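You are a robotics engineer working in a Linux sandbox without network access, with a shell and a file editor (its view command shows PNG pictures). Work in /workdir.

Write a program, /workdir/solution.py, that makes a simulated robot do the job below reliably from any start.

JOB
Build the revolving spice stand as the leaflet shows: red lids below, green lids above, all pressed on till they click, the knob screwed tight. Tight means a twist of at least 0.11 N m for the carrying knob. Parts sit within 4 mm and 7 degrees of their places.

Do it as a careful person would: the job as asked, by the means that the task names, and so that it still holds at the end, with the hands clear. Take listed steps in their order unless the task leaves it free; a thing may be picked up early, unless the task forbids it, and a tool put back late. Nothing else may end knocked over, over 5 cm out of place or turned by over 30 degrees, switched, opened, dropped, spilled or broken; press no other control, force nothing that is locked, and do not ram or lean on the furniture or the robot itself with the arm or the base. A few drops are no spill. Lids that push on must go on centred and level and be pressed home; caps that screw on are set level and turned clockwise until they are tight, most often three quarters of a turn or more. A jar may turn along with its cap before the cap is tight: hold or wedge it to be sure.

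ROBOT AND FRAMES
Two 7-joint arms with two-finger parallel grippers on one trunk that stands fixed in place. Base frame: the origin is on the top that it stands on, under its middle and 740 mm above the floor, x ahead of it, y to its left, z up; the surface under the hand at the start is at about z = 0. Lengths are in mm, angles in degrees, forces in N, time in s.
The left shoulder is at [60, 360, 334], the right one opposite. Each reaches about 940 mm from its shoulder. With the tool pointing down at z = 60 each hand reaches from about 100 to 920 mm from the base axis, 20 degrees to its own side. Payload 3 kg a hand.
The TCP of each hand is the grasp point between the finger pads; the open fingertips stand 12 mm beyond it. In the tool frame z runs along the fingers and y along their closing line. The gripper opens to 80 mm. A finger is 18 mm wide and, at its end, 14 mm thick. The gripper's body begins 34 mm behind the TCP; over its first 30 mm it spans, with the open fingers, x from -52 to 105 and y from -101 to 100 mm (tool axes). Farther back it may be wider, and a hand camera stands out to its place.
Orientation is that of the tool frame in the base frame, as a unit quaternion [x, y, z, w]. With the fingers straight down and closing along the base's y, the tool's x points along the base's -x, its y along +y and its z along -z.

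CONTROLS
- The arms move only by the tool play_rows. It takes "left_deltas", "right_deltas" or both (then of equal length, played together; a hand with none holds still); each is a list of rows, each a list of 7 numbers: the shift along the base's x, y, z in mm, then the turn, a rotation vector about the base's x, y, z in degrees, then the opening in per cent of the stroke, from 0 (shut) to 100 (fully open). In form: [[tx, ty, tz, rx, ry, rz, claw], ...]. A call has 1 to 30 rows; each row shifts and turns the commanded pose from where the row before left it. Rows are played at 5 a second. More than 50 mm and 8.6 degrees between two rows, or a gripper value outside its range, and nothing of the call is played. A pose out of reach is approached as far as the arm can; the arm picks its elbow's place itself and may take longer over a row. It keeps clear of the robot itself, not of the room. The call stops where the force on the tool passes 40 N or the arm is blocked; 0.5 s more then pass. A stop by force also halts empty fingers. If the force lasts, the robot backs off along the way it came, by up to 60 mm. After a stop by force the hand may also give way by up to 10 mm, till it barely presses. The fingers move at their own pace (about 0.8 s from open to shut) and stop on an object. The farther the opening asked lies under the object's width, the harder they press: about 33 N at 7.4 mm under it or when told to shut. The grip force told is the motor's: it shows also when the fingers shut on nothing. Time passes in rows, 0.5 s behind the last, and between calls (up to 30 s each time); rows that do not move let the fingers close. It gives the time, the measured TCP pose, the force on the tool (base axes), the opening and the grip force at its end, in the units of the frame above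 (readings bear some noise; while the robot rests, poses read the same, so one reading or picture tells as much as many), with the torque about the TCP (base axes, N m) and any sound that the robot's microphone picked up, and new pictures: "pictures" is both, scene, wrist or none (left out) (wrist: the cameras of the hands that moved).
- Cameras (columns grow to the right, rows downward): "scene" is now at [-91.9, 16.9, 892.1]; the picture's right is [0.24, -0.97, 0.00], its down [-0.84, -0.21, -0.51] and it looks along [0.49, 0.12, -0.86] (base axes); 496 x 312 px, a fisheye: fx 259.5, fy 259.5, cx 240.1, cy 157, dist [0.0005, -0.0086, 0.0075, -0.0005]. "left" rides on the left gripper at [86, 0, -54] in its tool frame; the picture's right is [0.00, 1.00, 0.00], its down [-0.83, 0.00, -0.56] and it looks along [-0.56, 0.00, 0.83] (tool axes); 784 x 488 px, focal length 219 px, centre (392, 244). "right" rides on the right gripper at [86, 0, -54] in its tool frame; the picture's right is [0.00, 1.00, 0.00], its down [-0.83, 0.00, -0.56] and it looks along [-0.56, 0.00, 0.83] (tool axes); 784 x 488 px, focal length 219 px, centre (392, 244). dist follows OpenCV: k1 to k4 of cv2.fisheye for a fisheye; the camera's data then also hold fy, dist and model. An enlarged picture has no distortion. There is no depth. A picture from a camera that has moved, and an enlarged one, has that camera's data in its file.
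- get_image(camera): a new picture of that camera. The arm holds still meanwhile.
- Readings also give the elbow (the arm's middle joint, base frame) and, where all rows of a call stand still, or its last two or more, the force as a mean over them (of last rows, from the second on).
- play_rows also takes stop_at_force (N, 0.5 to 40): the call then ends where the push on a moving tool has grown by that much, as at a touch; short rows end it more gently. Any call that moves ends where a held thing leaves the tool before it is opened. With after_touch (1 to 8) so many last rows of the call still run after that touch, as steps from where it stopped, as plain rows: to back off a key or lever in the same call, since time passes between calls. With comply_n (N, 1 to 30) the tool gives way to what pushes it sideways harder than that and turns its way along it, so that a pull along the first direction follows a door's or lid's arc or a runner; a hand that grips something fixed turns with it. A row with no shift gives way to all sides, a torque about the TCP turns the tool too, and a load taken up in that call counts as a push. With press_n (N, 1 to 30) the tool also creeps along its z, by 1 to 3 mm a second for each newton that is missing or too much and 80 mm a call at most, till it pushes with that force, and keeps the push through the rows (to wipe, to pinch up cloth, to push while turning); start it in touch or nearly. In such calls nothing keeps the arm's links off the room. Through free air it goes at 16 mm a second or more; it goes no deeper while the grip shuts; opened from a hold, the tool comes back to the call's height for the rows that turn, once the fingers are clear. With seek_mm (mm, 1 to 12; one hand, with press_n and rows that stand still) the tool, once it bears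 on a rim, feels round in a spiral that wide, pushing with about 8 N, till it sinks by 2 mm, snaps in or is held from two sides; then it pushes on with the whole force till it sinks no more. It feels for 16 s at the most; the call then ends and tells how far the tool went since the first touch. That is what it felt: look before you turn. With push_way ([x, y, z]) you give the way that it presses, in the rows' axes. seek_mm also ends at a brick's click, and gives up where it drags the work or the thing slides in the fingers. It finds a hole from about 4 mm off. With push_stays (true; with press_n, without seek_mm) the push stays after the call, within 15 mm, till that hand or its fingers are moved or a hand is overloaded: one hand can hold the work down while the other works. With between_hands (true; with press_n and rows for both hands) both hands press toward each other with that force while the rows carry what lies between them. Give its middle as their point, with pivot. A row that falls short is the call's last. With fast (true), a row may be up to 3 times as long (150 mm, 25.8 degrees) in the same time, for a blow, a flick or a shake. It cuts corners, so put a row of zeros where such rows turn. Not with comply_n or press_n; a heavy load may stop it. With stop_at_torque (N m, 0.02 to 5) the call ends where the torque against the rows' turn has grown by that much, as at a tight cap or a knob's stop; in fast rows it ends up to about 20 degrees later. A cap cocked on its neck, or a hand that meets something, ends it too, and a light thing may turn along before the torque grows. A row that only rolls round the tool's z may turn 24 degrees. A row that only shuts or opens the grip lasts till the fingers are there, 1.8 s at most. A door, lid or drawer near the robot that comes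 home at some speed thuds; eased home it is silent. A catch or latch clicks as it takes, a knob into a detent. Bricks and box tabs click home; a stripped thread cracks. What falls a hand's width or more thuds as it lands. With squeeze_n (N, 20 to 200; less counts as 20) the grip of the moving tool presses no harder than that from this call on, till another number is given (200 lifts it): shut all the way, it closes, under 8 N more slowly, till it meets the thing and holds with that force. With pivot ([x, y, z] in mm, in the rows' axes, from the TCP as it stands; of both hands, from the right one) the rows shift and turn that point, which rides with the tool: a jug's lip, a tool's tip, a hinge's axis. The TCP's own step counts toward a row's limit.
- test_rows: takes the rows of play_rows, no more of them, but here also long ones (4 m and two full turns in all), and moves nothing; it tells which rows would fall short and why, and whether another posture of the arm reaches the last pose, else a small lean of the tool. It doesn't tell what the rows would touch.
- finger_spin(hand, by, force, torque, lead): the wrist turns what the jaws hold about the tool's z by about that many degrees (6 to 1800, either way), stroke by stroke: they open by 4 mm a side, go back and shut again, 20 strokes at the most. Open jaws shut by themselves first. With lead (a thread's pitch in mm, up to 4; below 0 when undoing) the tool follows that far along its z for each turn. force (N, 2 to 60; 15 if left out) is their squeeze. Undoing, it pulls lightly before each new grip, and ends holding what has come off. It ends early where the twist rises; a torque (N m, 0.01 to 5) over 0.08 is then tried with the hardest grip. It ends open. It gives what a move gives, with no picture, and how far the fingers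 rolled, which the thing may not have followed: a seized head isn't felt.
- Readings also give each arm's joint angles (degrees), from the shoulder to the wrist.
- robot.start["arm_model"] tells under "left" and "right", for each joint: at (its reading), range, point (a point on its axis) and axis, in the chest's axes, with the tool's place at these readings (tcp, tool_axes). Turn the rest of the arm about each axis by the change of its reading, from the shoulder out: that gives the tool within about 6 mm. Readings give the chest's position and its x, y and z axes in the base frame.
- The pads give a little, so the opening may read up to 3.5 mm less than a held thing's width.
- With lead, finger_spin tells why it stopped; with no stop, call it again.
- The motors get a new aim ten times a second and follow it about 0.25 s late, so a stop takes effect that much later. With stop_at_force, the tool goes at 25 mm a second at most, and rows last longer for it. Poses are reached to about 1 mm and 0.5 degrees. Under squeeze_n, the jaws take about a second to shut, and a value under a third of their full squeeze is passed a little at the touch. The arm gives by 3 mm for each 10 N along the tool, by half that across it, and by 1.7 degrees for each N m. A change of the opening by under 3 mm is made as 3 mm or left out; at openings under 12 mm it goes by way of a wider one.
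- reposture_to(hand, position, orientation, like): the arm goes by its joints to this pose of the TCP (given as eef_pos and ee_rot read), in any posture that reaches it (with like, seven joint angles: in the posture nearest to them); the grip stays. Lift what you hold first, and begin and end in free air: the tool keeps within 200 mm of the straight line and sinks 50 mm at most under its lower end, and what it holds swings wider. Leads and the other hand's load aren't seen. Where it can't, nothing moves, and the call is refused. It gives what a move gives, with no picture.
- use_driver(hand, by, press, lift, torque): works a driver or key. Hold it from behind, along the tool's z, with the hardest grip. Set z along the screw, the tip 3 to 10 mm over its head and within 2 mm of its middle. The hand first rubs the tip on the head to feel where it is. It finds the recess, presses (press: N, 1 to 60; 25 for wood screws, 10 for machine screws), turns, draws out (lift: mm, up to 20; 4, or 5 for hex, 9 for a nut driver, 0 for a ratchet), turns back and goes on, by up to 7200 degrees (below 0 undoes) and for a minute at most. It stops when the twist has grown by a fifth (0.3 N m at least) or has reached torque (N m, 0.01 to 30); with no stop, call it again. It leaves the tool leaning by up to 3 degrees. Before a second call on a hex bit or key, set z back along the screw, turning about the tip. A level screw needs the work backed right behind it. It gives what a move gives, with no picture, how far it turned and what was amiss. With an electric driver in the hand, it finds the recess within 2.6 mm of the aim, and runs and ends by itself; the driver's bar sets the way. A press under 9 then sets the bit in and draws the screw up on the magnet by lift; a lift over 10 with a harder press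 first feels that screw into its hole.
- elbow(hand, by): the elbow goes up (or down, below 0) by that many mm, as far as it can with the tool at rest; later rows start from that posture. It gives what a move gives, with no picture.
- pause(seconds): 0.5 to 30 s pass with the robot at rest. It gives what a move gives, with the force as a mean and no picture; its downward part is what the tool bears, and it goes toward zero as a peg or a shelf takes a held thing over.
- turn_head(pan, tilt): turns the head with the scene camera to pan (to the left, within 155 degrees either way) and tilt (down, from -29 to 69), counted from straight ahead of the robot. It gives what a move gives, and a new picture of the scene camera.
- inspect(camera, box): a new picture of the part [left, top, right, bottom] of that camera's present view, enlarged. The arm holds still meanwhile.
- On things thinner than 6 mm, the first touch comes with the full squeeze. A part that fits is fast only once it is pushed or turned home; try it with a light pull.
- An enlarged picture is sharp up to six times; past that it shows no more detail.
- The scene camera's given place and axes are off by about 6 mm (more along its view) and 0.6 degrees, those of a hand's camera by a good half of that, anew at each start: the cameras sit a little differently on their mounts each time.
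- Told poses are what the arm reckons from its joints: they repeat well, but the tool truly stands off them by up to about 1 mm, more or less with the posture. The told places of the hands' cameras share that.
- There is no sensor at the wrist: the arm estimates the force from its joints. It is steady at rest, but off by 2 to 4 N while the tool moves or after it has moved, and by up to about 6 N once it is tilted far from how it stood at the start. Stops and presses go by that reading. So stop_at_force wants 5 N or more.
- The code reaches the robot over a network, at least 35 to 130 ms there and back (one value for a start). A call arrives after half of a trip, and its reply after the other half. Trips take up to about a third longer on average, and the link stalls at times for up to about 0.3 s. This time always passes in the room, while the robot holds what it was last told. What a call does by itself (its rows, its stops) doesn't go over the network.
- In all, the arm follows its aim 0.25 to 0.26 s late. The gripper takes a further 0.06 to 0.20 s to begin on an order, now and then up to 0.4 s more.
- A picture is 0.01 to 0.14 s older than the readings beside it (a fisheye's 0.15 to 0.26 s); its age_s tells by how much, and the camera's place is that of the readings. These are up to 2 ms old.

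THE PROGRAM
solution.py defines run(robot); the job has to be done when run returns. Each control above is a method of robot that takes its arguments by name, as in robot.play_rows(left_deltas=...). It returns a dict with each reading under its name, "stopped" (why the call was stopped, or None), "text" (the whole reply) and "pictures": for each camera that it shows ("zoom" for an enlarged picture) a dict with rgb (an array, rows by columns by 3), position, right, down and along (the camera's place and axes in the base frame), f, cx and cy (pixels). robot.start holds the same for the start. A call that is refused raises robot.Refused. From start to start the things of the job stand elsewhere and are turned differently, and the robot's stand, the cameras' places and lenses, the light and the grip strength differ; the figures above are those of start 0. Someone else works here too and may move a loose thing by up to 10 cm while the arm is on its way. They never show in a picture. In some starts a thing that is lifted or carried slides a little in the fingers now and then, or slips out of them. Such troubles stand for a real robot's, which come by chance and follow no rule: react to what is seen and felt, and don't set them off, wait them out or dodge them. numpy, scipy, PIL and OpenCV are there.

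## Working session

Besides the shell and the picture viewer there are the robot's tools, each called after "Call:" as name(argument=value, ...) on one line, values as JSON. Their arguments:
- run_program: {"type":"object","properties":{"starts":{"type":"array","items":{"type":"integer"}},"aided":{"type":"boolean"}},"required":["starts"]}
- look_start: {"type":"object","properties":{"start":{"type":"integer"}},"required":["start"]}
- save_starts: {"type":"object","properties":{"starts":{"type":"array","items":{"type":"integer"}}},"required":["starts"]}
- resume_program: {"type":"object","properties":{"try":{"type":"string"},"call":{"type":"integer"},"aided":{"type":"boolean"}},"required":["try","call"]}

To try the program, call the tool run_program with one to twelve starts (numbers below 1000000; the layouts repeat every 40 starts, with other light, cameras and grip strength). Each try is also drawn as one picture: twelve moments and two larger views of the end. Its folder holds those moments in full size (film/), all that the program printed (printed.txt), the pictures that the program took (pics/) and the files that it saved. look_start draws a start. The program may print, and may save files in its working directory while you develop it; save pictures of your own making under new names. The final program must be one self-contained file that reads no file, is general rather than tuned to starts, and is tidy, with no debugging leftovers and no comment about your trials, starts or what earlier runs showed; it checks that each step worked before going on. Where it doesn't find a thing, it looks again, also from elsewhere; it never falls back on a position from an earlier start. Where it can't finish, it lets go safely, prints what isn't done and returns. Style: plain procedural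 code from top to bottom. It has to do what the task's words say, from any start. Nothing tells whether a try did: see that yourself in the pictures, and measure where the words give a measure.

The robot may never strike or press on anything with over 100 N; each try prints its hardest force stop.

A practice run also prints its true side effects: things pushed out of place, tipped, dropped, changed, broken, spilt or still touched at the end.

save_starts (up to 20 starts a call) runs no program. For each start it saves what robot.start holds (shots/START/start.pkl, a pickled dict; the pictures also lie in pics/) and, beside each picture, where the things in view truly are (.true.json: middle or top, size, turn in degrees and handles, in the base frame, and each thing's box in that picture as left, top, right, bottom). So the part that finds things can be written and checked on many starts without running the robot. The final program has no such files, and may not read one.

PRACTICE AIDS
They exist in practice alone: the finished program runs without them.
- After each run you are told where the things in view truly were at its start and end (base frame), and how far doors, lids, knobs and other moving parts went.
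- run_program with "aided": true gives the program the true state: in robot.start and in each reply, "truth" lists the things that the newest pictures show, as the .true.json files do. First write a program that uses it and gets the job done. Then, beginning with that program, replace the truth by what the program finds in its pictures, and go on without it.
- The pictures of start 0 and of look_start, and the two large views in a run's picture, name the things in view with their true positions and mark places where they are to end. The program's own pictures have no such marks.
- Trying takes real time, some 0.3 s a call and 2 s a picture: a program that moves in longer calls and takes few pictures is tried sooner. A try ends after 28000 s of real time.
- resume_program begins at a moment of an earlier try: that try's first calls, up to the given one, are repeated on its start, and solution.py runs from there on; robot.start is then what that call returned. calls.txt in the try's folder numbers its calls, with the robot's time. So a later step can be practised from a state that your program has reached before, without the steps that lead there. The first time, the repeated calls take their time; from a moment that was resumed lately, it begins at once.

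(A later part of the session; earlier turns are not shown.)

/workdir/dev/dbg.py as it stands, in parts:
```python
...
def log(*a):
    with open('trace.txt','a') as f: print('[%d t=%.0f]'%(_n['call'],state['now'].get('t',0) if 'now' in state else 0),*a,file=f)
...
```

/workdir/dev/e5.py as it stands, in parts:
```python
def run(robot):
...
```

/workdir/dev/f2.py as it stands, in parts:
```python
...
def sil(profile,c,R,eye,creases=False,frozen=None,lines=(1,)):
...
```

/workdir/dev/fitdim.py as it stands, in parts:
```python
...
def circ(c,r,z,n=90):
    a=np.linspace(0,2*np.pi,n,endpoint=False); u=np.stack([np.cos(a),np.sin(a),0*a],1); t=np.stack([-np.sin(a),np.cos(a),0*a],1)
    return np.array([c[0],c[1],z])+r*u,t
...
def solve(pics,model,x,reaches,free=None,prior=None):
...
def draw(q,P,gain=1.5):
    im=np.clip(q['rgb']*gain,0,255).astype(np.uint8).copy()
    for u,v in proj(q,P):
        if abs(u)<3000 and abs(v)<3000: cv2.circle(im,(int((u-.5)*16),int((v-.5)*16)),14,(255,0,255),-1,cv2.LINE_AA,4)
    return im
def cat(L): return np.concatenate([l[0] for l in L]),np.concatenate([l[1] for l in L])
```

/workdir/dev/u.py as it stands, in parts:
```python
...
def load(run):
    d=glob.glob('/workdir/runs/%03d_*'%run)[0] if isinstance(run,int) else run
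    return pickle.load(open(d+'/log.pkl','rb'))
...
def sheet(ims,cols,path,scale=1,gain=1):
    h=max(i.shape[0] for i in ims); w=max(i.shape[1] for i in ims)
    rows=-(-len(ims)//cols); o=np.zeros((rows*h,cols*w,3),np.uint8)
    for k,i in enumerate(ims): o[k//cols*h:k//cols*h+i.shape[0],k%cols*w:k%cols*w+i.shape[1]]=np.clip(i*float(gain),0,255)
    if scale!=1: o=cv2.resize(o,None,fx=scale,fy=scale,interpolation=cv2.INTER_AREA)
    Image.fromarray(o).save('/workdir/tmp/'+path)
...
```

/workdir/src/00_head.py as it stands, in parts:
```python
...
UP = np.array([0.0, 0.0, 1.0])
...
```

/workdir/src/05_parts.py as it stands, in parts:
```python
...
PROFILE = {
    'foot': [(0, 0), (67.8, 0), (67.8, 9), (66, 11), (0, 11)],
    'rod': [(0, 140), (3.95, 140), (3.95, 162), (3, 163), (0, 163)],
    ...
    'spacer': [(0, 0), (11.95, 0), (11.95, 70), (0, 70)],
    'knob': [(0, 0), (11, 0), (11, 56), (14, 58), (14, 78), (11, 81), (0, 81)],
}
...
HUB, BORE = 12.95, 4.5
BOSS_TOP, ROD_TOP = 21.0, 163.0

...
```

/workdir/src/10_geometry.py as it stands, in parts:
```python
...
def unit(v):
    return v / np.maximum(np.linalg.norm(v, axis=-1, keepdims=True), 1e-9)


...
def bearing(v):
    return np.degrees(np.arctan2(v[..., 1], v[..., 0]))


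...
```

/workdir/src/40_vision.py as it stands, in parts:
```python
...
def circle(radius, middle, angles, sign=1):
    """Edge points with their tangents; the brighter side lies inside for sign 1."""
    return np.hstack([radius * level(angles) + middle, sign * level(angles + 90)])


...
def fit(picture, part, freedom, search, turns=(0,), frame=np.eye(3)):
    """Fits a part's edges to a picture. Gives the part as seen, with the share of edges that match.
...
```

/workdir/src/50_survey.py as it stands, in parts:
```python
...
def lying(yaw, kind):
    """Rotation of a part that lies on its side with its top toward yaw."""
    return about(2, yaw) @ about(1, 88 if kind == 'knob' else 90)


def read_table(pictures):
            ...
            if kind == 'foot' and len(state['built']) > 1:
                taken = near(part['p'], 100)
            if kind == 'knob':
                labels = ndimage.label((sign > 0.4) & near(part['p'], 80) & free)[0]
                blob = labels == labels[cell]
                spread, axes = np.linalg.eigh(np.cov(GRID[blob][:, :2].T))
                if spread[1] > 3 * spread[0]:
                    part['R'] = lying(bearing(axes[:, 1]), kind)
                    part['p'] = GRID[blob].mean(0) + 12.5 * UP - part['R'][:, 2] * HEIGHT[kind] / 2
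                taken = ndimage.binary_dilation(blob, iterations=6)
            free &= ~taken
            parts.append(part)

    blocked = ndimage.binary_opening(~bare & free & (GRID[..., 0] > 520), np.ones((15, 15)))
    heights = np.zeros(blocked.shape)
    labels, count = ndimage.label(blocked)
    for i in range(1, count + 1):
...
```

```bash
cd /workdir; ls runs/009_start2 | head -80; cat > /tmp/s.py <<'E'
import sys; sys.path.insert(0,'/workdir/dev')
from u import *
ims=[np.array(Image.open('/workdir/runs/009_start2/fit_%03d.jpg'%i)) for i in (9,10,11,13,15,16,17)]
print([i.shape for i in ims])
sheet(ims,3,'a.png',0.7)
E
python3 /tmp/s.py; cat dev/fitdim.py dev/f2.py; cat shots/2/pics/000_scene.true.json | head -c 2500
```

```text
calibrated.pkl
calls.txt
film
film.png
fit_001.jpg
fit_001.pkl
fit_002.jpg
fit_002.pkl
fit_003.jpg
fit_003.pkl
fit_004.jpg
fit_004.pkl
fit_005.jpg
fit_005.pkl
fit_006.jpg
fit_006.pkl
fit_007.jpg
fit_007.pkl
fit_008.jpg
fit_008.pkl
fit_009.jpg
fit_009.pkl
fit_010.jpg
fit_010.pkl
fit_011.jpg
fit_011.pkl
fit_012.jpg
fit_012.pkl
fit_013.jpg
fit_013.pkl
fit_014.jpg
fit_014.pkl
fit_015.jpg
fit_015.pkl
fit_016.jpg
fit_016.pkl
fit_017.jpg
fit_017.pkl
pics
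printed.txt
solution.py
survey_1.pkl
trace.txt
[(488, 784, 3), (488, 784, 3), (488, 784, 3), (488, 784, 3), (488, 784, 3), (488, 784, 3), (488, 784, 3)]
import sys; sys.path.insert(0,'/workdir/dev')
from u import *
from scipy.optimize import least_squares
from scipy.spatial.transform import Rotation as Rot
from scipy.ndimage import map_coordinates, gaussian_filter
def corr(pic,c):
    A=np.stack([pic['right'],pic['down'],pic['along']],1)
    B=A@Rot.from_rotvec(c[3:],degrees=True).as_matrix()
    return {**pic,'position':pic['position']+A@c[:3],'right':B[:,0],'down':B[:,1],'along':B[:,2]}
def circ(c,r,z,n=90):
    a=np.linspace(0,2*np.pi,n,endpoint=False); u=np.stack([np.cos(a),np.sin(a),0*a],1); t=np.stack([-np.sin(a),np.cos(a),0*a],1)
    return np.array([c[0],c[1],z])+r*u,t
def trace(pic,P,T,reach,sign=None):
    uv=proj(pic,P); t=proj(pic,P+.1*T)-uv; t/=np.linalg.norm(t,axis=1)[:,None]; n=np.stack([-t[:,1],t[:,0]],1)
    if 'g' not in pic: pic['g']=gaussian_filter(pic['rgb'].astype(float),(1,1,0))
    s=np.arange(-reach-1,reach+1.01,.5)
    X=uv[:,None]+n[:,None]*s[None,:,None]-.5
    I=np.stack([map_coordinates(pic['g'][...,k],[X[...,1],X[...,0]],order=1,cval=np.nan) for k in range(3)],-1)
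    D=I[:,2:]-I[:,:-2]
    G=np.linalg.norm(D,axis=2) if sign is None else np.maximum(0,D.sum(2)*sign[:,None])/1.7
    ok=~np.isnan(G).any(1); G=np.nan_to_num(G); s=s[1:-1]
    k=(G*np.exp(-.5*(s/reach)**2))[:,1:-1].argmax(1)+1; i=np.arange(len(P))
    a,b,c=G[i,k-1],G[i,k],G[i,k+1]; ok&=(b>=a)&(b>=c)&(b>3)
    off=s[k]+.5*np.clip(.5*(a-c)/np.minimum(a-2*b+c,-1e-6),-1,1)
    return uv+n*off[:,None],n,ok
def solve(pics,model,x,reaches,free=None,prior=None):
    x=np.array(x,float); free=np.arange(len(x)) if free is None else np.array(free)
    for reach in reaches:
        obs=[]
        for i,p in enumerate(pics):
            q,P,T,sg=model(x,p,i); obs.append(trace(q,P,T,reach,sg)); p['g']=q['g']
        def res(y):
            z=x.copy(); z[free]=y; out=[]
            for i,(p,(e,n,ok)) in enumerate(zip(pics,obs)):
                q,P,T,_=model(z,p,i); out.append(((proj(q,P)-e)*n).sum(1)[ok])
            if prior is not None: out.append(prior(z))
            return np.concatenate(out)
        r=least_squares(res,x[free],loss='cauchy',f_scale=max(.5,reach/5),x_scale=1); x[free]=r.x
        print(reach,np.round(x,2),'med',np.median(abs(r.fun)).round(2))
    return x
def draw(q,P,gain=1.5):
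    im=np.clip(q['rgb']*gain,0,255).astype(np.uint8).copy()
    for u,v in proj(q,P):
        if abs(u)<3000 and abs(v)<3000: cv2.circle(im,(int((u-.5)*16),int((v-.5)*16)),14,(255,0,255),-1,cv2.LINE_AA,4)
    return im
def cat(L): return np.concatenate([l[0] for l in L]),np.concatenate([l[1] for l in L])
from fitdim import *
import fitdim
np.set_printoptions(linewidth=200,suppress=True)
def unit(v): return v/np.maximum(np.linalg.norm(v,axis=-1,keepdims=True),1e-9)
def sil(profile,c,R,eye,creases=False,frozen=None,lines=(1,)):
    pr=np.array(profile,float); e=(eye-c)@R; rho=np.hypot(e[0],e[1]); t0=np.arctan2(e[1],e[0])
    d=unit(np.diff(pr,axis=0)); n=np.stack([d[:,1],-d[:,0]],1)
    with np.errstate(all='ignore'):
        lim=np.arccos(np.clip((pr[:-1,0]*n[:,0]-n[:,1]*(e[2]-pr[:-1,1]))/(np.maximum(n[:,0],1e-9)*rho),-1,1))
    P=[];T=[]
    for j in range(len(d)):
        if j in lines:
            for s in(1,-1):
                a=t0+s*lim[j]; u=np.array([np.cos(a),np.sin(a),0])
                for f in np.linspace(.05,.95,20):
                    r,z=pr[j]+(pr[j+1]-pr[j])*f; P.append(r*u+[0,0,z]); T.append([0,0,s])
        if j and (frozen is None or j in frozen):
            lo,hi=sorted((lim[j-1],lim[j]))
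            if creases and j in creases: lo=0
            for s in(1,-1):
                for a in t0+s*np.linspace(lo,hi,15):
                    P.append([pr[j,0]*np.cos(a),pr[j,0]*np.sin(a),pr[j,1]]); T.append([-np.sin(a),np.cos(a),0])
    return c+np.array(P,float)@R.T,np.array(T,float)@R.T
L=load(5); x0=np.load('/workdir/tmp/cal5.npy'); cal=np.array([2.58,-3.04+.13,5.83-.2,-.18,.04,.16])
ims=[]
def go(idx,model,x,stages):
    pics=[corr(L[i]['pic'],cal) for i in idx]
    for reaches,free in stages:
        import io,contextlib
        with contextlib.redirect_stdout(io.StringIO()) as f: x=solve(pics,model,x,reaches,free=free)
    print(f.getvalue().split('\n')[-2])
    ims.append(draw(*model(x,pics[-1],0)[:2])); return x
I=np.eye(3)
if __name__=='__main__':
    go([12,13],lambda x,p,i:(p,*sil([(0,0),(x[3],0),(x[3],x[4]),(x[5],x[6]),(0,x[6])],x[:3],I,p['position'],creases=[2,3]),None),[354,371,0,23.2,16.5,21.7,18],[([20,10,6],[0,1]),([6,4,3],[0,1,2,3,4,5,6])])
    go([14,15,16],lambda x,p,i:(p,*sil([(0,0),(x[3],0),(x[3],x[4]),(x[5],x[6]),(x[5],x[7]),(x[8],x[9]),(0,x[9])],x[:3],I,p['position'],creases=[2,4,5],frozen=[1,2,4,5],lines=(1,3)),None),[487,375,0,22,54,18.4,56.5,67,17.4,68],[([20,10,6],[0,1]),([6,4,3],[0,1,2,3,4,5,7,8,9])])
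    def foot(x,p,i):
        a=sil([(0,0),(x[3],0),(x[3],x[4]),(x[5],x[6]),(0,x[6])],x[:3],I,p['position'])
        b=sil([(0,x[6]),(x[7],x[6]),(x[7],x[8]),(0,x[8])],x[:3],I,p['position'],creases=[2])
        return (p,*cat([a,b]),None)
    go([6],foot,[383,-38,0,68,10,66.5,11.5,20,15],[([15,10,6],[0,1]),([6,4,3],[0,1,3,6,7,8])])
    def knob(x,p,i):
        R=Rot.from_euler('z',x[2],degrees=True).as_matrix()@Rot.from_euler('y',90-x[3],degrees=True).as_matrix()
        return (p,*sil([(0,0),(x[5],0),(x[5],x[6]),(x[7],x[6]+1.5),(x[7],x[8]),(x[9],x[10]),(0,x[10])],np.array([x[0],x[1],x[4]]),R,p['position'],frozen=[1,3,4,5],lines=(1,3)),None)
    p=corr(L[17]['pic'],cal); a=hit(p,784-(1091-784)+0,488-(1195-976),13); 
    p=corr(L[18]['pic'],cal); m=(p['rgb'][...,0]<45)&(p['rgb'][...,2].astype(int)+6>p['rgb'][...,0]); v,u=np.nonzero(m); P=hit(p,u,v,12)[:,:2]; c=P.mean(0); w,V=np.linalg.eigh(np.cov(P.T)); d=V[:,1]*np.sign(V[0,1]); print(c,d)
    go([17,19,18],knob,[*(c-d*45),np.degrees(np.arctan2(d[1],d[0])),2,11,11,58,14,80,11,84],[([30,20,10,6],[0,1,2,10,8,6]),([10,6,4,3],[0,1,2,3,4,5,6,7,8,9,10])])
    sheet(ims,2,'a.png',scale=.85)
{"time_s": 0.0, "things": [{"name": "spice stand foot", "centre": [359.0, 66.0, 81.0], "size": [136.0, 136.0, 163.0], "yaw": -9.0, "tilt": 0, "foot_top_z": [0.0, 163.0], "box": [241, 106, 278, 145]}, {"name": "jar carousel", "centre": [483.0, 268.0, 15.0], "size": [164.0, 164.0, 30.0], "yaw": -89.0, "tilt": 0, "foot_top_z": [0.0, 30.0], "box": [201, 75, 240, 109]}, {"name": "spice jar", "centre": [222.0, 469.0, 34.0], "size": [44.0, 44.0, 68.0], "yaw": -95.0, "tilt": 0, "foot_top_z": [0.0, 68.0], "box": [141, 121, 157, 135]}, {"name": "spice jar", "centre": [348.0, 210.0, 34.0], "size": [44.0, 44.0, 68.0], "yaw": 175.0, "tilt": 0, "foot_top_z":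 [0.0, 68.0], "box": [216, 109, 229, 127]}, {"name": "spice jar", "centre": [306.0, 346.0, 34.0], "size": [44.0, 44.0, 68.0], "yaw": 166.0, "tilt": 0, "foot_top_z": [0.0, 68.0], "box": [178, 110, 192, 128]}, {"name": "spice jar", "centre": [497.0, 461.0, 34.0], "size": [44.0, 44.0, 68.0], "yaw": -19.0, "tilt": 0, "foot_top_z": [0.0, 68.0], "box": [171, 66, 185, 83]}, {"name": "jar carousel", "centre": [659.0, -108.0, 15.0], "size": [164.0, 164.0, 30.0], "yaw": -109.0, "tilt": 0, "foot_top_z": [0.0, 30.0], "box": [296, 66, 334, 100]}, {"name": "spice jar", "centre": [493.0, -170.0, 34.0], "size": [44.0, 44.0, 68.0], "yaw": -64.0, "tilt": 0, "foot_top_z": [0.0, 68.0], "box": [318, 105, 334, 122]}, {"name": "spice jar", "centre": [333.0, -414.0, 34.0], "size": [44.0, 44.0, 68.0], "yaw": 71.0, "tilt": 0, "foot_top_z": [0.0, 68.0], "box": [370, 159, 386, 175]}, {"name": "spice jar", "centre": [516.0, -342.0, 34.0], "size": [44.0, 44.0, 68.0], "yaw": 128.0, "tilt": 0, "foot_top_z": [0.0, 68.0], "box": [357, 113, 373, 130]}, {"name": "spice jar", "centre": [450.0, -436.0, 34.0], "size": [44.0, 44.0, 68.0], "yaw": 79.0, "tilt": 0, "foot_top_z": [0.0, 68.0], "box": [376, 135, 393, 150]}, {"name": "spacer tube", "centre": [553.0, 401.0, 35.0], "size": [24.0, 24.0, 70.0], "yaw": -120.0, "tilt": 0, "foot_top_z": [0.0, 70.0], "box": [192, 60, 200, 75]}, {"name": "jar lid", "centre": [544.0, 42.0, 9.0], "size": [46.0, 46.0, 18.0], "yaw": -7.0, "tilt": 0, "foot_top_z": [0.0, 18.0], "box": [272, 86, 283, 99]}, {"name": "jar lid", "centre": [100.0, 37.0, 9.0], "size": [46.0, 46.0, 18.0], "yaw": 68.0, "tilt": 0, "foot_top_z": [0.0, 18.0], "box": [241, 188, 254, 202]}, {"name": "jar lid", "centre": [126.0, 199.0, 9.0], "size": [46.0, 46.0, 18.0], "yaw": -4.0, "tilt": 0, "foot_top_z": [0.0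, 18.0], "box": [199, 169, 213, 182]}, {"name": 
```

View /workdir/tmp/a.png

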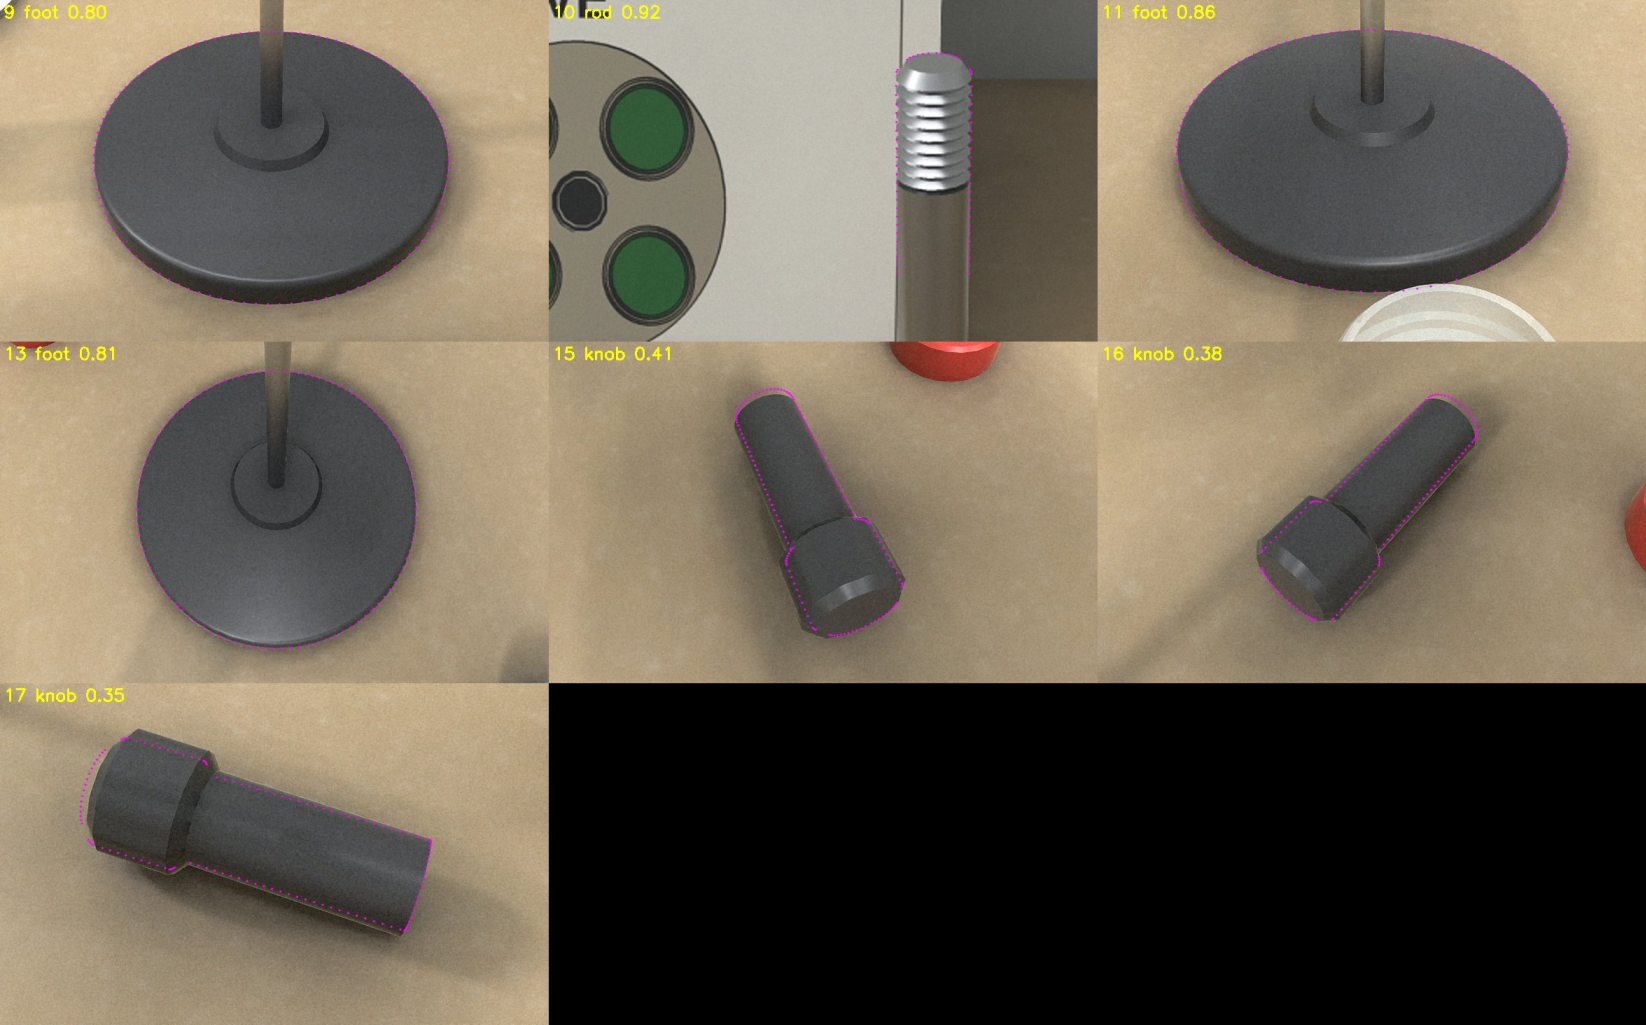

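```bash
cd /workdir; cat > dev/S.py <<'E'
"""offline access to src"""
import glob,pickle,sys,types
sys.path.insert(0,'/workdir/dev')
exec(''.join(open(f).read() for f in sorted(glob.glob('/workdir/src/*.py'))))
from u import sheet
from PIL import Image
np.set_printoptions(linewidth=220,suppress=True,precision=2)
def unpic(p):
    rgb=cv2.imdecode(p['rgb'],1); return {**p,'rgb':rgb,'log':np.log(rgb.astype(np.float32)+8)}
def rundir(run): return run if run.startswith('/') else '/workdir/runs/'+run
def loadfit(run,i):
    pic,part,freedom,search,turns,frame=pickle.load(open(rundir(run)+'/fit_%03d.pkl'%i,'rb'))[:6]
    return unpic(pic),part,freedom,search,turns,frame
def overlay(pic,px,text=''):
    im=pic['rgb'].astype(float); im=np.clip(im*130/im.mean(),0,255).astype(np.uint8).copy()
    for u,v in px:
        if abs(u)<3000 and abs(v)<3000: cv2.circle(im,(int(u*16),int(v*16)),14,(255,0,255),-1,cv2.LINE_AA,4)
    im=im[::-1,::-1].copy(); cv2.putText(im,text,(5,25),0,.8,(255,255,0),2); return im
def old(p): return {'rgb':p['rgb'],'position':p['eye'],'right':p['axes'][:,0],'down':p['axes'][:,1],'along':p['axes'][:,2],'f':p['f'],'cx':p['middle'][0]+.5,'cy':p['middle'][1]+.5}
E
cat > dev/f3.py <<'E'
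import S
from S import loadfit,old,fit,bearing
from fitdim import *
import io,contextlib
src=open('/workdir/dev/f2.py').read(); exec(src[src.index('def unit'):src.index('L=load(5)')])
L=[loadfit('009_start2',i) for i in (15,16,17)]; pics=[old(l[0]) for l in L]
s=fit(*L[2]); print(s['p'],bearing(s['R'][:,2]))
def knob(x,p,i):
    R=Rot.from_euler('z',x[2],degrees=True).as_matrix()@Rot.from_euler('y',90-x[3],degrees=True).as_matrix()
    return (p,*sil([(0,0),(x[5],0),(x[5],x[6]),(x[7],x[11]),(x[7],x[8]),(x[9],x[10]),(0,x[10])],np.array([x[0],x[1],x[4]]),R,p['position'],frozen=[1,3,4,5],lines=(1,3)),None)
x=[*s['p'][:2],bearing(s['R'][:,2]),4,12,12,52,16,74,13,77,56]
x=solve(pics,knob,x,[20,10,6],free=[0,1,2]); x=solve(pics,knob,x,[10,6,4,3],free=[0,1,2,3,4,5,7,8,9,10,11])
ims=[draw(*knob(x,p,0)[:2])[::-1,::-1] for p in pics]
L=[loadfit('009_start2',i) for i in (9,11,13)]; pics=[old(l[0]) for l in L]
I=np.eye(3)
def foot(x,p,i):
    a=sil([(0,0),(x[3],0),(x[3],x[4]),(x[5],x[6]),(0,x[6])],x[:3],I,p['position'])
    b=circ(x,x[7],x[8]); c=circ(x,x[9],x[10]); 
    e=p['position']-x[:3]; m=((b[0]-x[:3])[:,:2]@e[:2])>0
    return (p,*cat([a,(b[0][m],b[1][m]),(c[0][m],c[1][m])]),None)
s=fit(*L[0])
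x=[*s['p'][:2],0,68,9,66,11,21,17,20,21]
x=solve(pics,foot,x,[8,6,4,3],free=[0,1,3,4,6,7,8,9,10])
ims+=[draw(*foot(x,p,0)[:2],gain=2.2)[::-1,::-1] for p in pics]
sheet(ims,3,'a.png',.8)
E
cd dev; python3 f3.py
```

```text
[ 372.67 -150.33   11.11] 101.7100414708867
20 [ 371.4  -149.96  101.37    4.     12.     12.     52.     16.     74.     13.     77.     56.  ] med 1.61
10 [ 371.35 -149.96  101.3     4.     12.     12.     52.     16.     74.     13.     77.     56.  ] med 1.3
6 [ 371.29 -149.98  101.16    4.     12.     12.     52.     16.     74.     13.     77.     56.  ] med 1.09
10 [ 371.53 -150.01  101.46    4.31   11.48   11.87   52.     15.66   74.25   12.4    77.29   56.2 ] med 0.52
6 [ 371.54 -150.02  101.44    4.35   11.42   11.89   52.     15.7    74.11   12.49   77.27   56.2 ] med 0.49
4 [ 371.56 -150.02  101.43    4.33   11.38   11.93   52.     15.74   74.15   12.54   77.25   56.26] med 0.38
3 [ 371.58 -150.01  101.45    4.35   11.35   11.94   52.     15.77   74.11   12.62   77.23   56.29] med 0.34
8 [358.66  66.52   0.    67.62   9.45  66.    11.09  21.68  15.63  19.92  19.92] med 0.49
6 [358.68  66.5    0.    67.62   9.42  66.    11.08  21.92  15.92  19.95  19.9 ] med 0.42
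4 [358.67  66.51   0.    67.64   9.38  66.    11.06  21.92  15.96  19.95  19.91] med 0.38
3 [358.67  66.51   0.    67.64   9.33  66.    11.02  21.91  15.92  19.96  19.91] med 0.37
```

View /workdir/tmp/a.png

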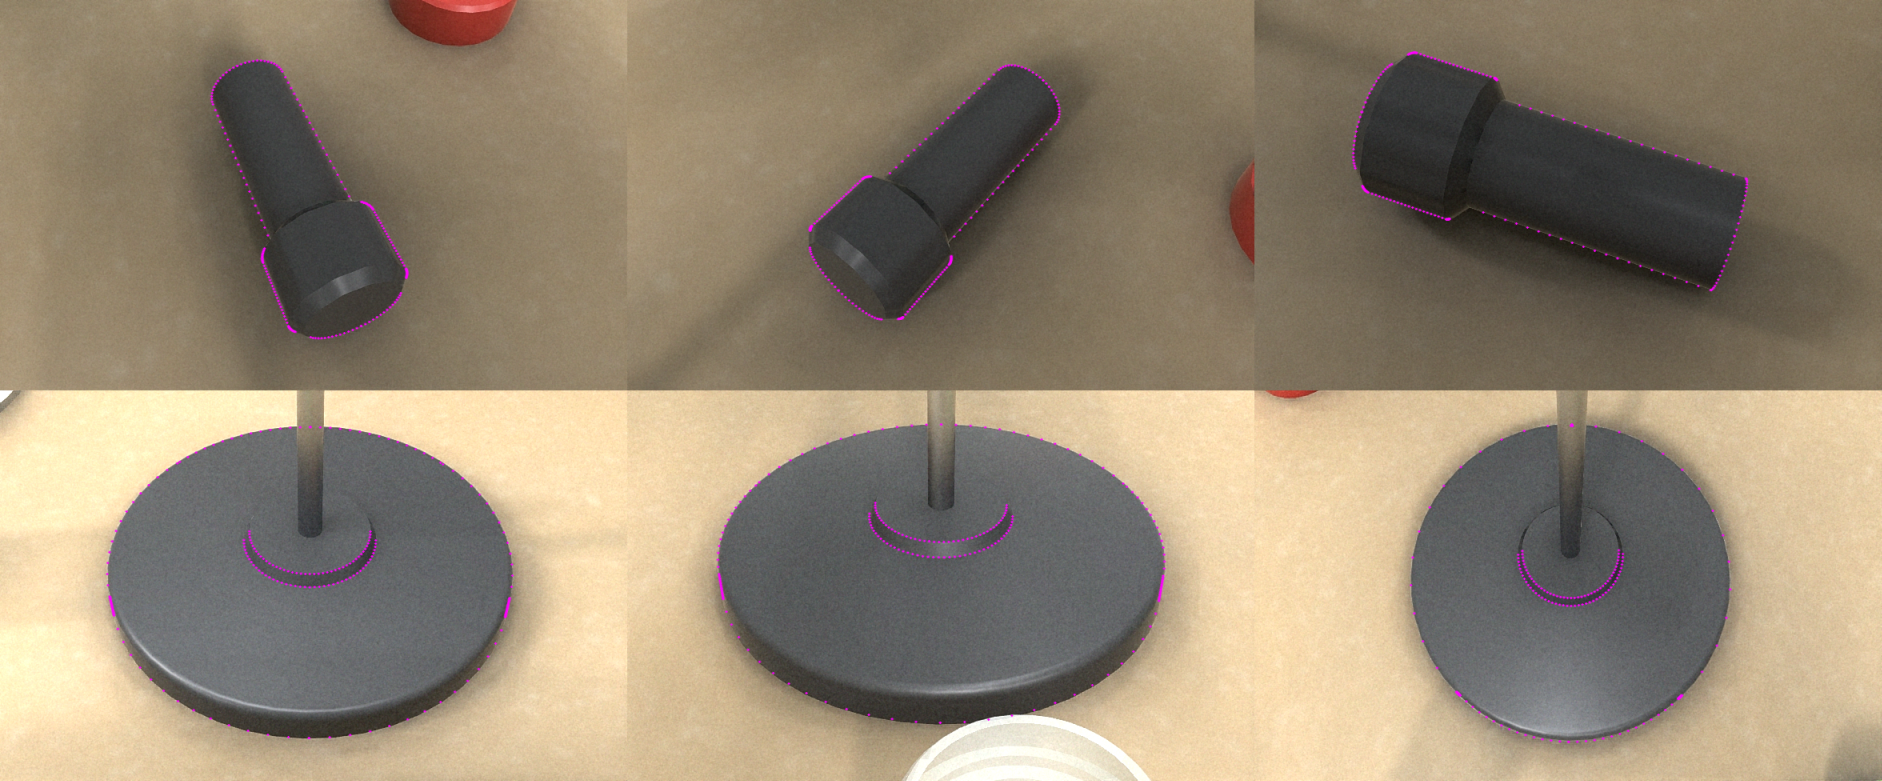

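```bash
cd /workdir; python3 - <<'E'
import re
s=open('src/05_parts.py').read()
s=s.replace("[(0, 0), (11, 0), (11, 56), (14, 58), (14, 78), (11, 81), (0, 81)]","[(0, 0), (11.95, 0), (11.95, 52.5), (15.8, 56.3), (15.8, 74.1), (12.7, 77.2), (0, 77.2)]")
s=s.replace("(67.8, 0), (67.8, 9), (66, 11)","(67.7, 0), (67.7, 9.3), (66, 11)").replace("21.0, 163.0","20.0, 163.0")
open('src/05_parts.py','w').write(s)
s=open('src/50_survey.py').read()
s=s.replace("88 if kind","85.9 if kind").replace("12.5 * UP","14.5 * UP")
open('src/50_survey.py','w').write(s)
E
cat > /tmp/s.py <<'E'
import sys; sys.path.insert(0,'/workdir/dev')
from S import *
P,b=pickle.load(open('/workdir/runs/009_start2/survey_1.pkl','rb')); P=[unpic(p) for p in P]
sheet([p['rgb'][::-1,::-1] for p in P[:6]],2,'a.png',1,1.3)
E
python3 /tmp/s.py; grep survey runs/009_start2/trace.txt; cat dev/v2.py
```

```text
[43 t=40] survey 10 walls [ 828. -633.  802.] foot 360 66 1.00; carousel 483 267 0.86; carousel 657 -114 0.62; red lid 99 33 1.00; red lid 126 198 1.00; red lid 546 39 1.00; red lid 297 -195 1.00; green lid 351 -306 1.00; green lid 216 228 1.00; green lid 216 102 1.00; green lid 447 -255 1.00; knob 372 -155L 0.88; spacer 66 729 0.85; jar 516 -348 0.90; jar 495 -174 0.89; jar 333 -417 0.89; jar 450 -438 0.89; jar 351 213 0.88; jar 498 465 0.87; jar 306 345 0.84; jar 225 471 0.82
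import sys,time,warnings; sys.path.insert(0,'/workdir/dev')
from u import *
warnings.simplefilter('ignore')
X,Y=np.meshgrid(np.arange(840,-40,-3.),np.arange(780,-780,-3.),indexing='ij')
def feats(pic):
    g=np.log(cv2.GaussianBlur(pic['rgb'].astype(np.float32),(0,0),.7)+6)
    v,u=np.mgrid[:488,:784]; P=hit(pic,u+.5,v+.5,0); m=(P[...,0]>150)&(P[...,0]<580)&(abs(P[...,1])<520)&(v<285)
    g=g-np.median(g[m],0)
    f=np.stack([g[...,0]-g[...,1],g.mean(2),g[...,2]-g[...,0]],-1)
    w=abs(u-392); f[(v>395)|((v>285)&(w>55+(v-285)*.3)&(w<135+(v-285)*1.1))]=np.nan
    return f
def ortho(pics,F,h):
    out=[]
    P=np.stack([X,Y,0*X+h],-1)
    for pic,f in zip(pics,F):
        uv=(proj(pic,P)-.5).astype(np.float32); o=cv2.remap(f,uv[...,0],uv[...,1],cv2.INTER_LINEAR,borderValue=(np.nan,)*3)
        d=P-pic['position']; o[np.hypot(d[...,0],d[...,1])>1.3*-d[...,2]]=np.nan; out.append(o)
    o=np.array(out); return np.nanmedian(o,0),(~np.isnan(o[...,0])).sum(0)
ims=[]
for s in (11,16,10):
    L=load('/workdir/runs/008_start%d'%s); pics=[e['pic'] for e in L[:8]]; F=[feats(p) for p in pics]
    for h in (5,35,70):
        t=time.time(); o,n=ortho(pics,F,h); ims.append(np.clip(np.nan_to_num(128+o*[500,100,350]),0,255))
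print(time.time()-t)
ims.append(np.repeat(n[...,None]*40,3,2))
sheet(ims,3,'a.png')
```

View /workdir/tmp/a.png

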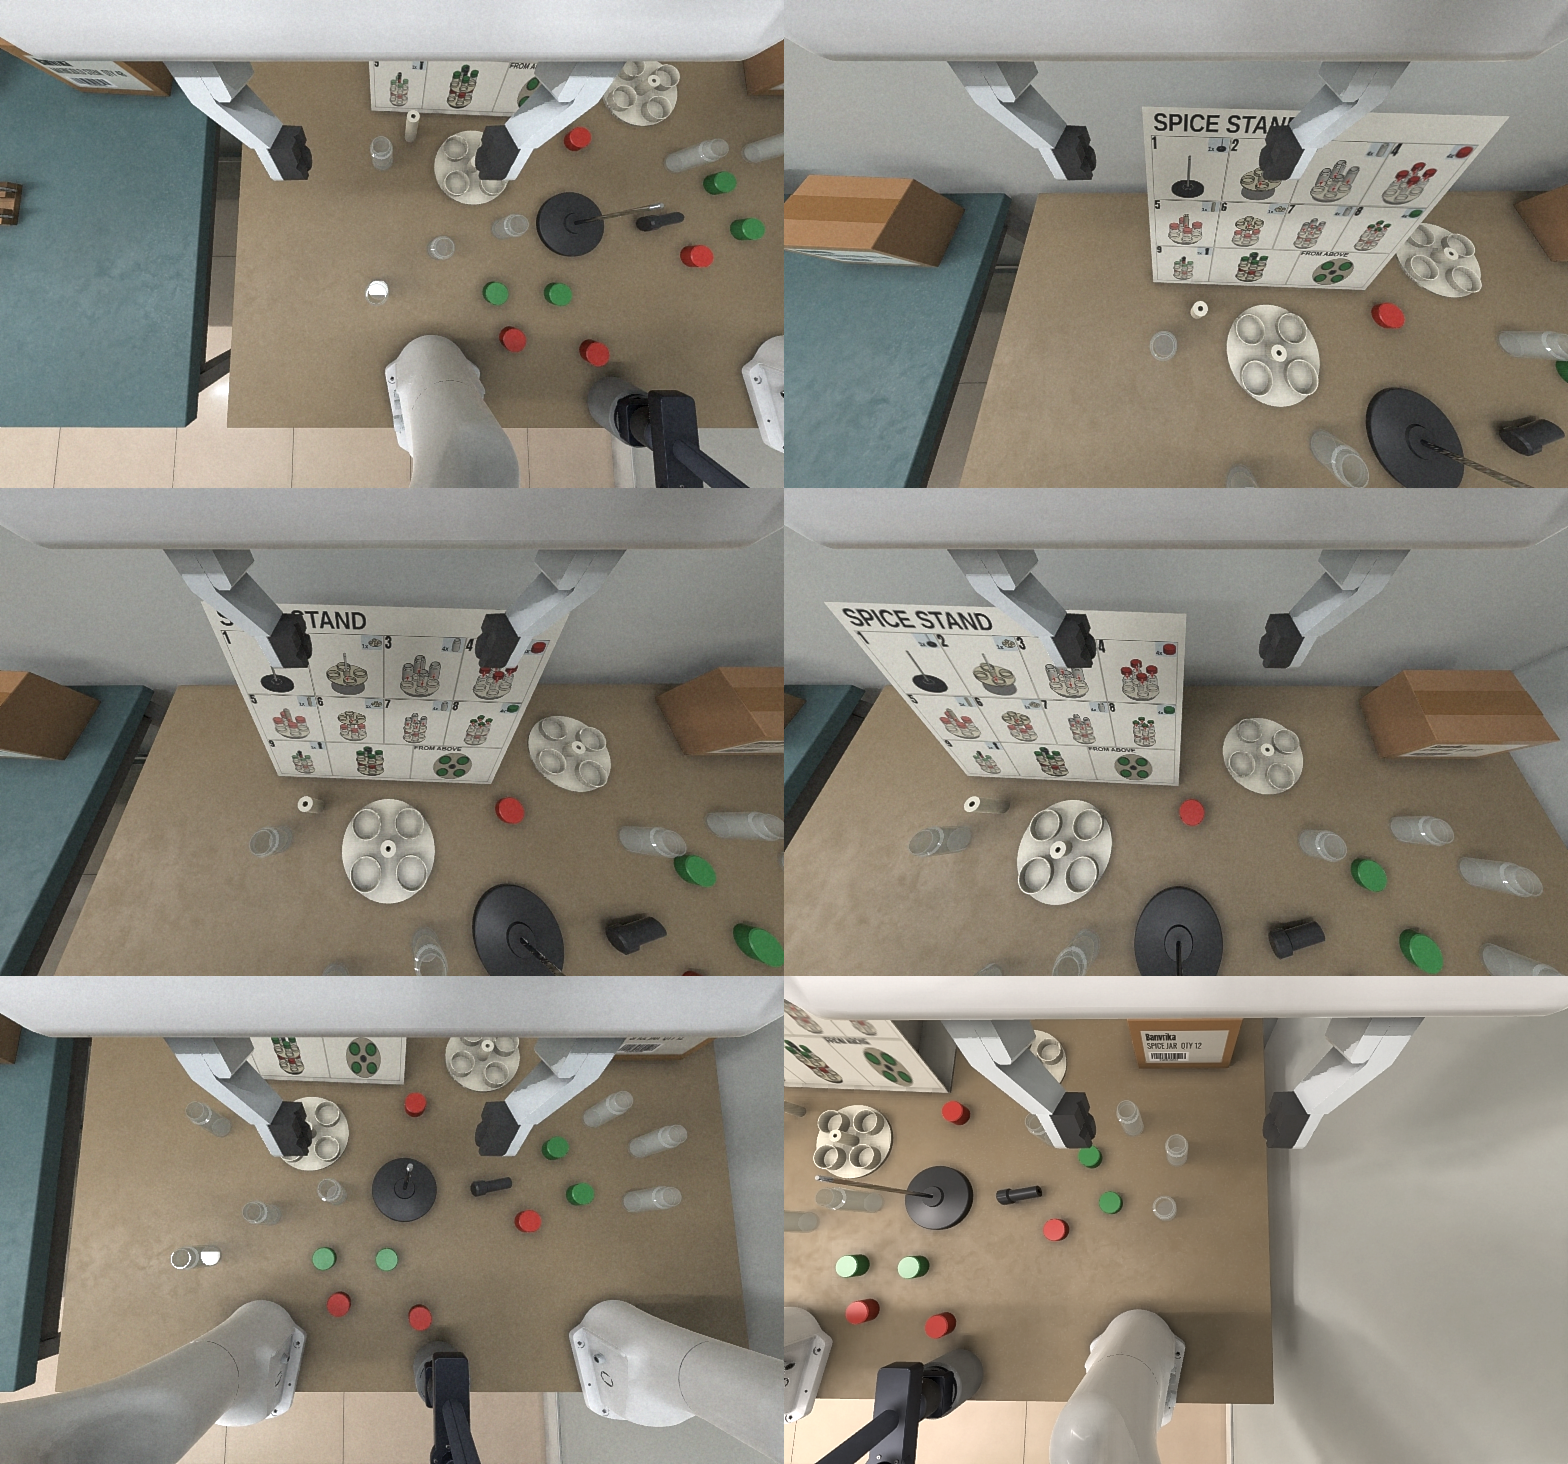

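```bash
cd /workdir; cat > /tmp/s.py <<'E'
import sys; sys.path.insert(0,'/workdir/dev')
from S import *
P,b=pickle.load(open('/workdir/runs/009_start2/survey_1.pkl','rb')); P=[unpic(p) for p in P]
def tri(obs):
    A=np.zeros((3,3));B=np.zeros(3)
    for k,u,v in obs:
        p=P[k]; u=783-(u-784*(k%2)); v=487-(v-488*(k//2))
        d=unit(p['axes']@np.array([*((np.array([u,v])-p['middle'])/p['f']),1])); M=np.eye(3)-np.outer(d,d); A+=M;B+=M@p['eye']
    return np.linalg.solve(A,B)
print(tri([(1,1143,108),(3,826,602)]),tri([(1,1507,116),(3,1186,614)]),tri([(1,1153,282),(3,968,773)]),tri([(1,1367,290),(3,1179,785)]))
print('carton',tri([(3,1436,742),(2,743,740)]))
E
python3 /tmp/s.py
```

```text
[760.47 477.5  261.68] [743.73  59.32 261.57] [612.2  485.32   3.53] [591.32  64.07   6.83]
carton [ 674.99 -453.95   22.58]
```

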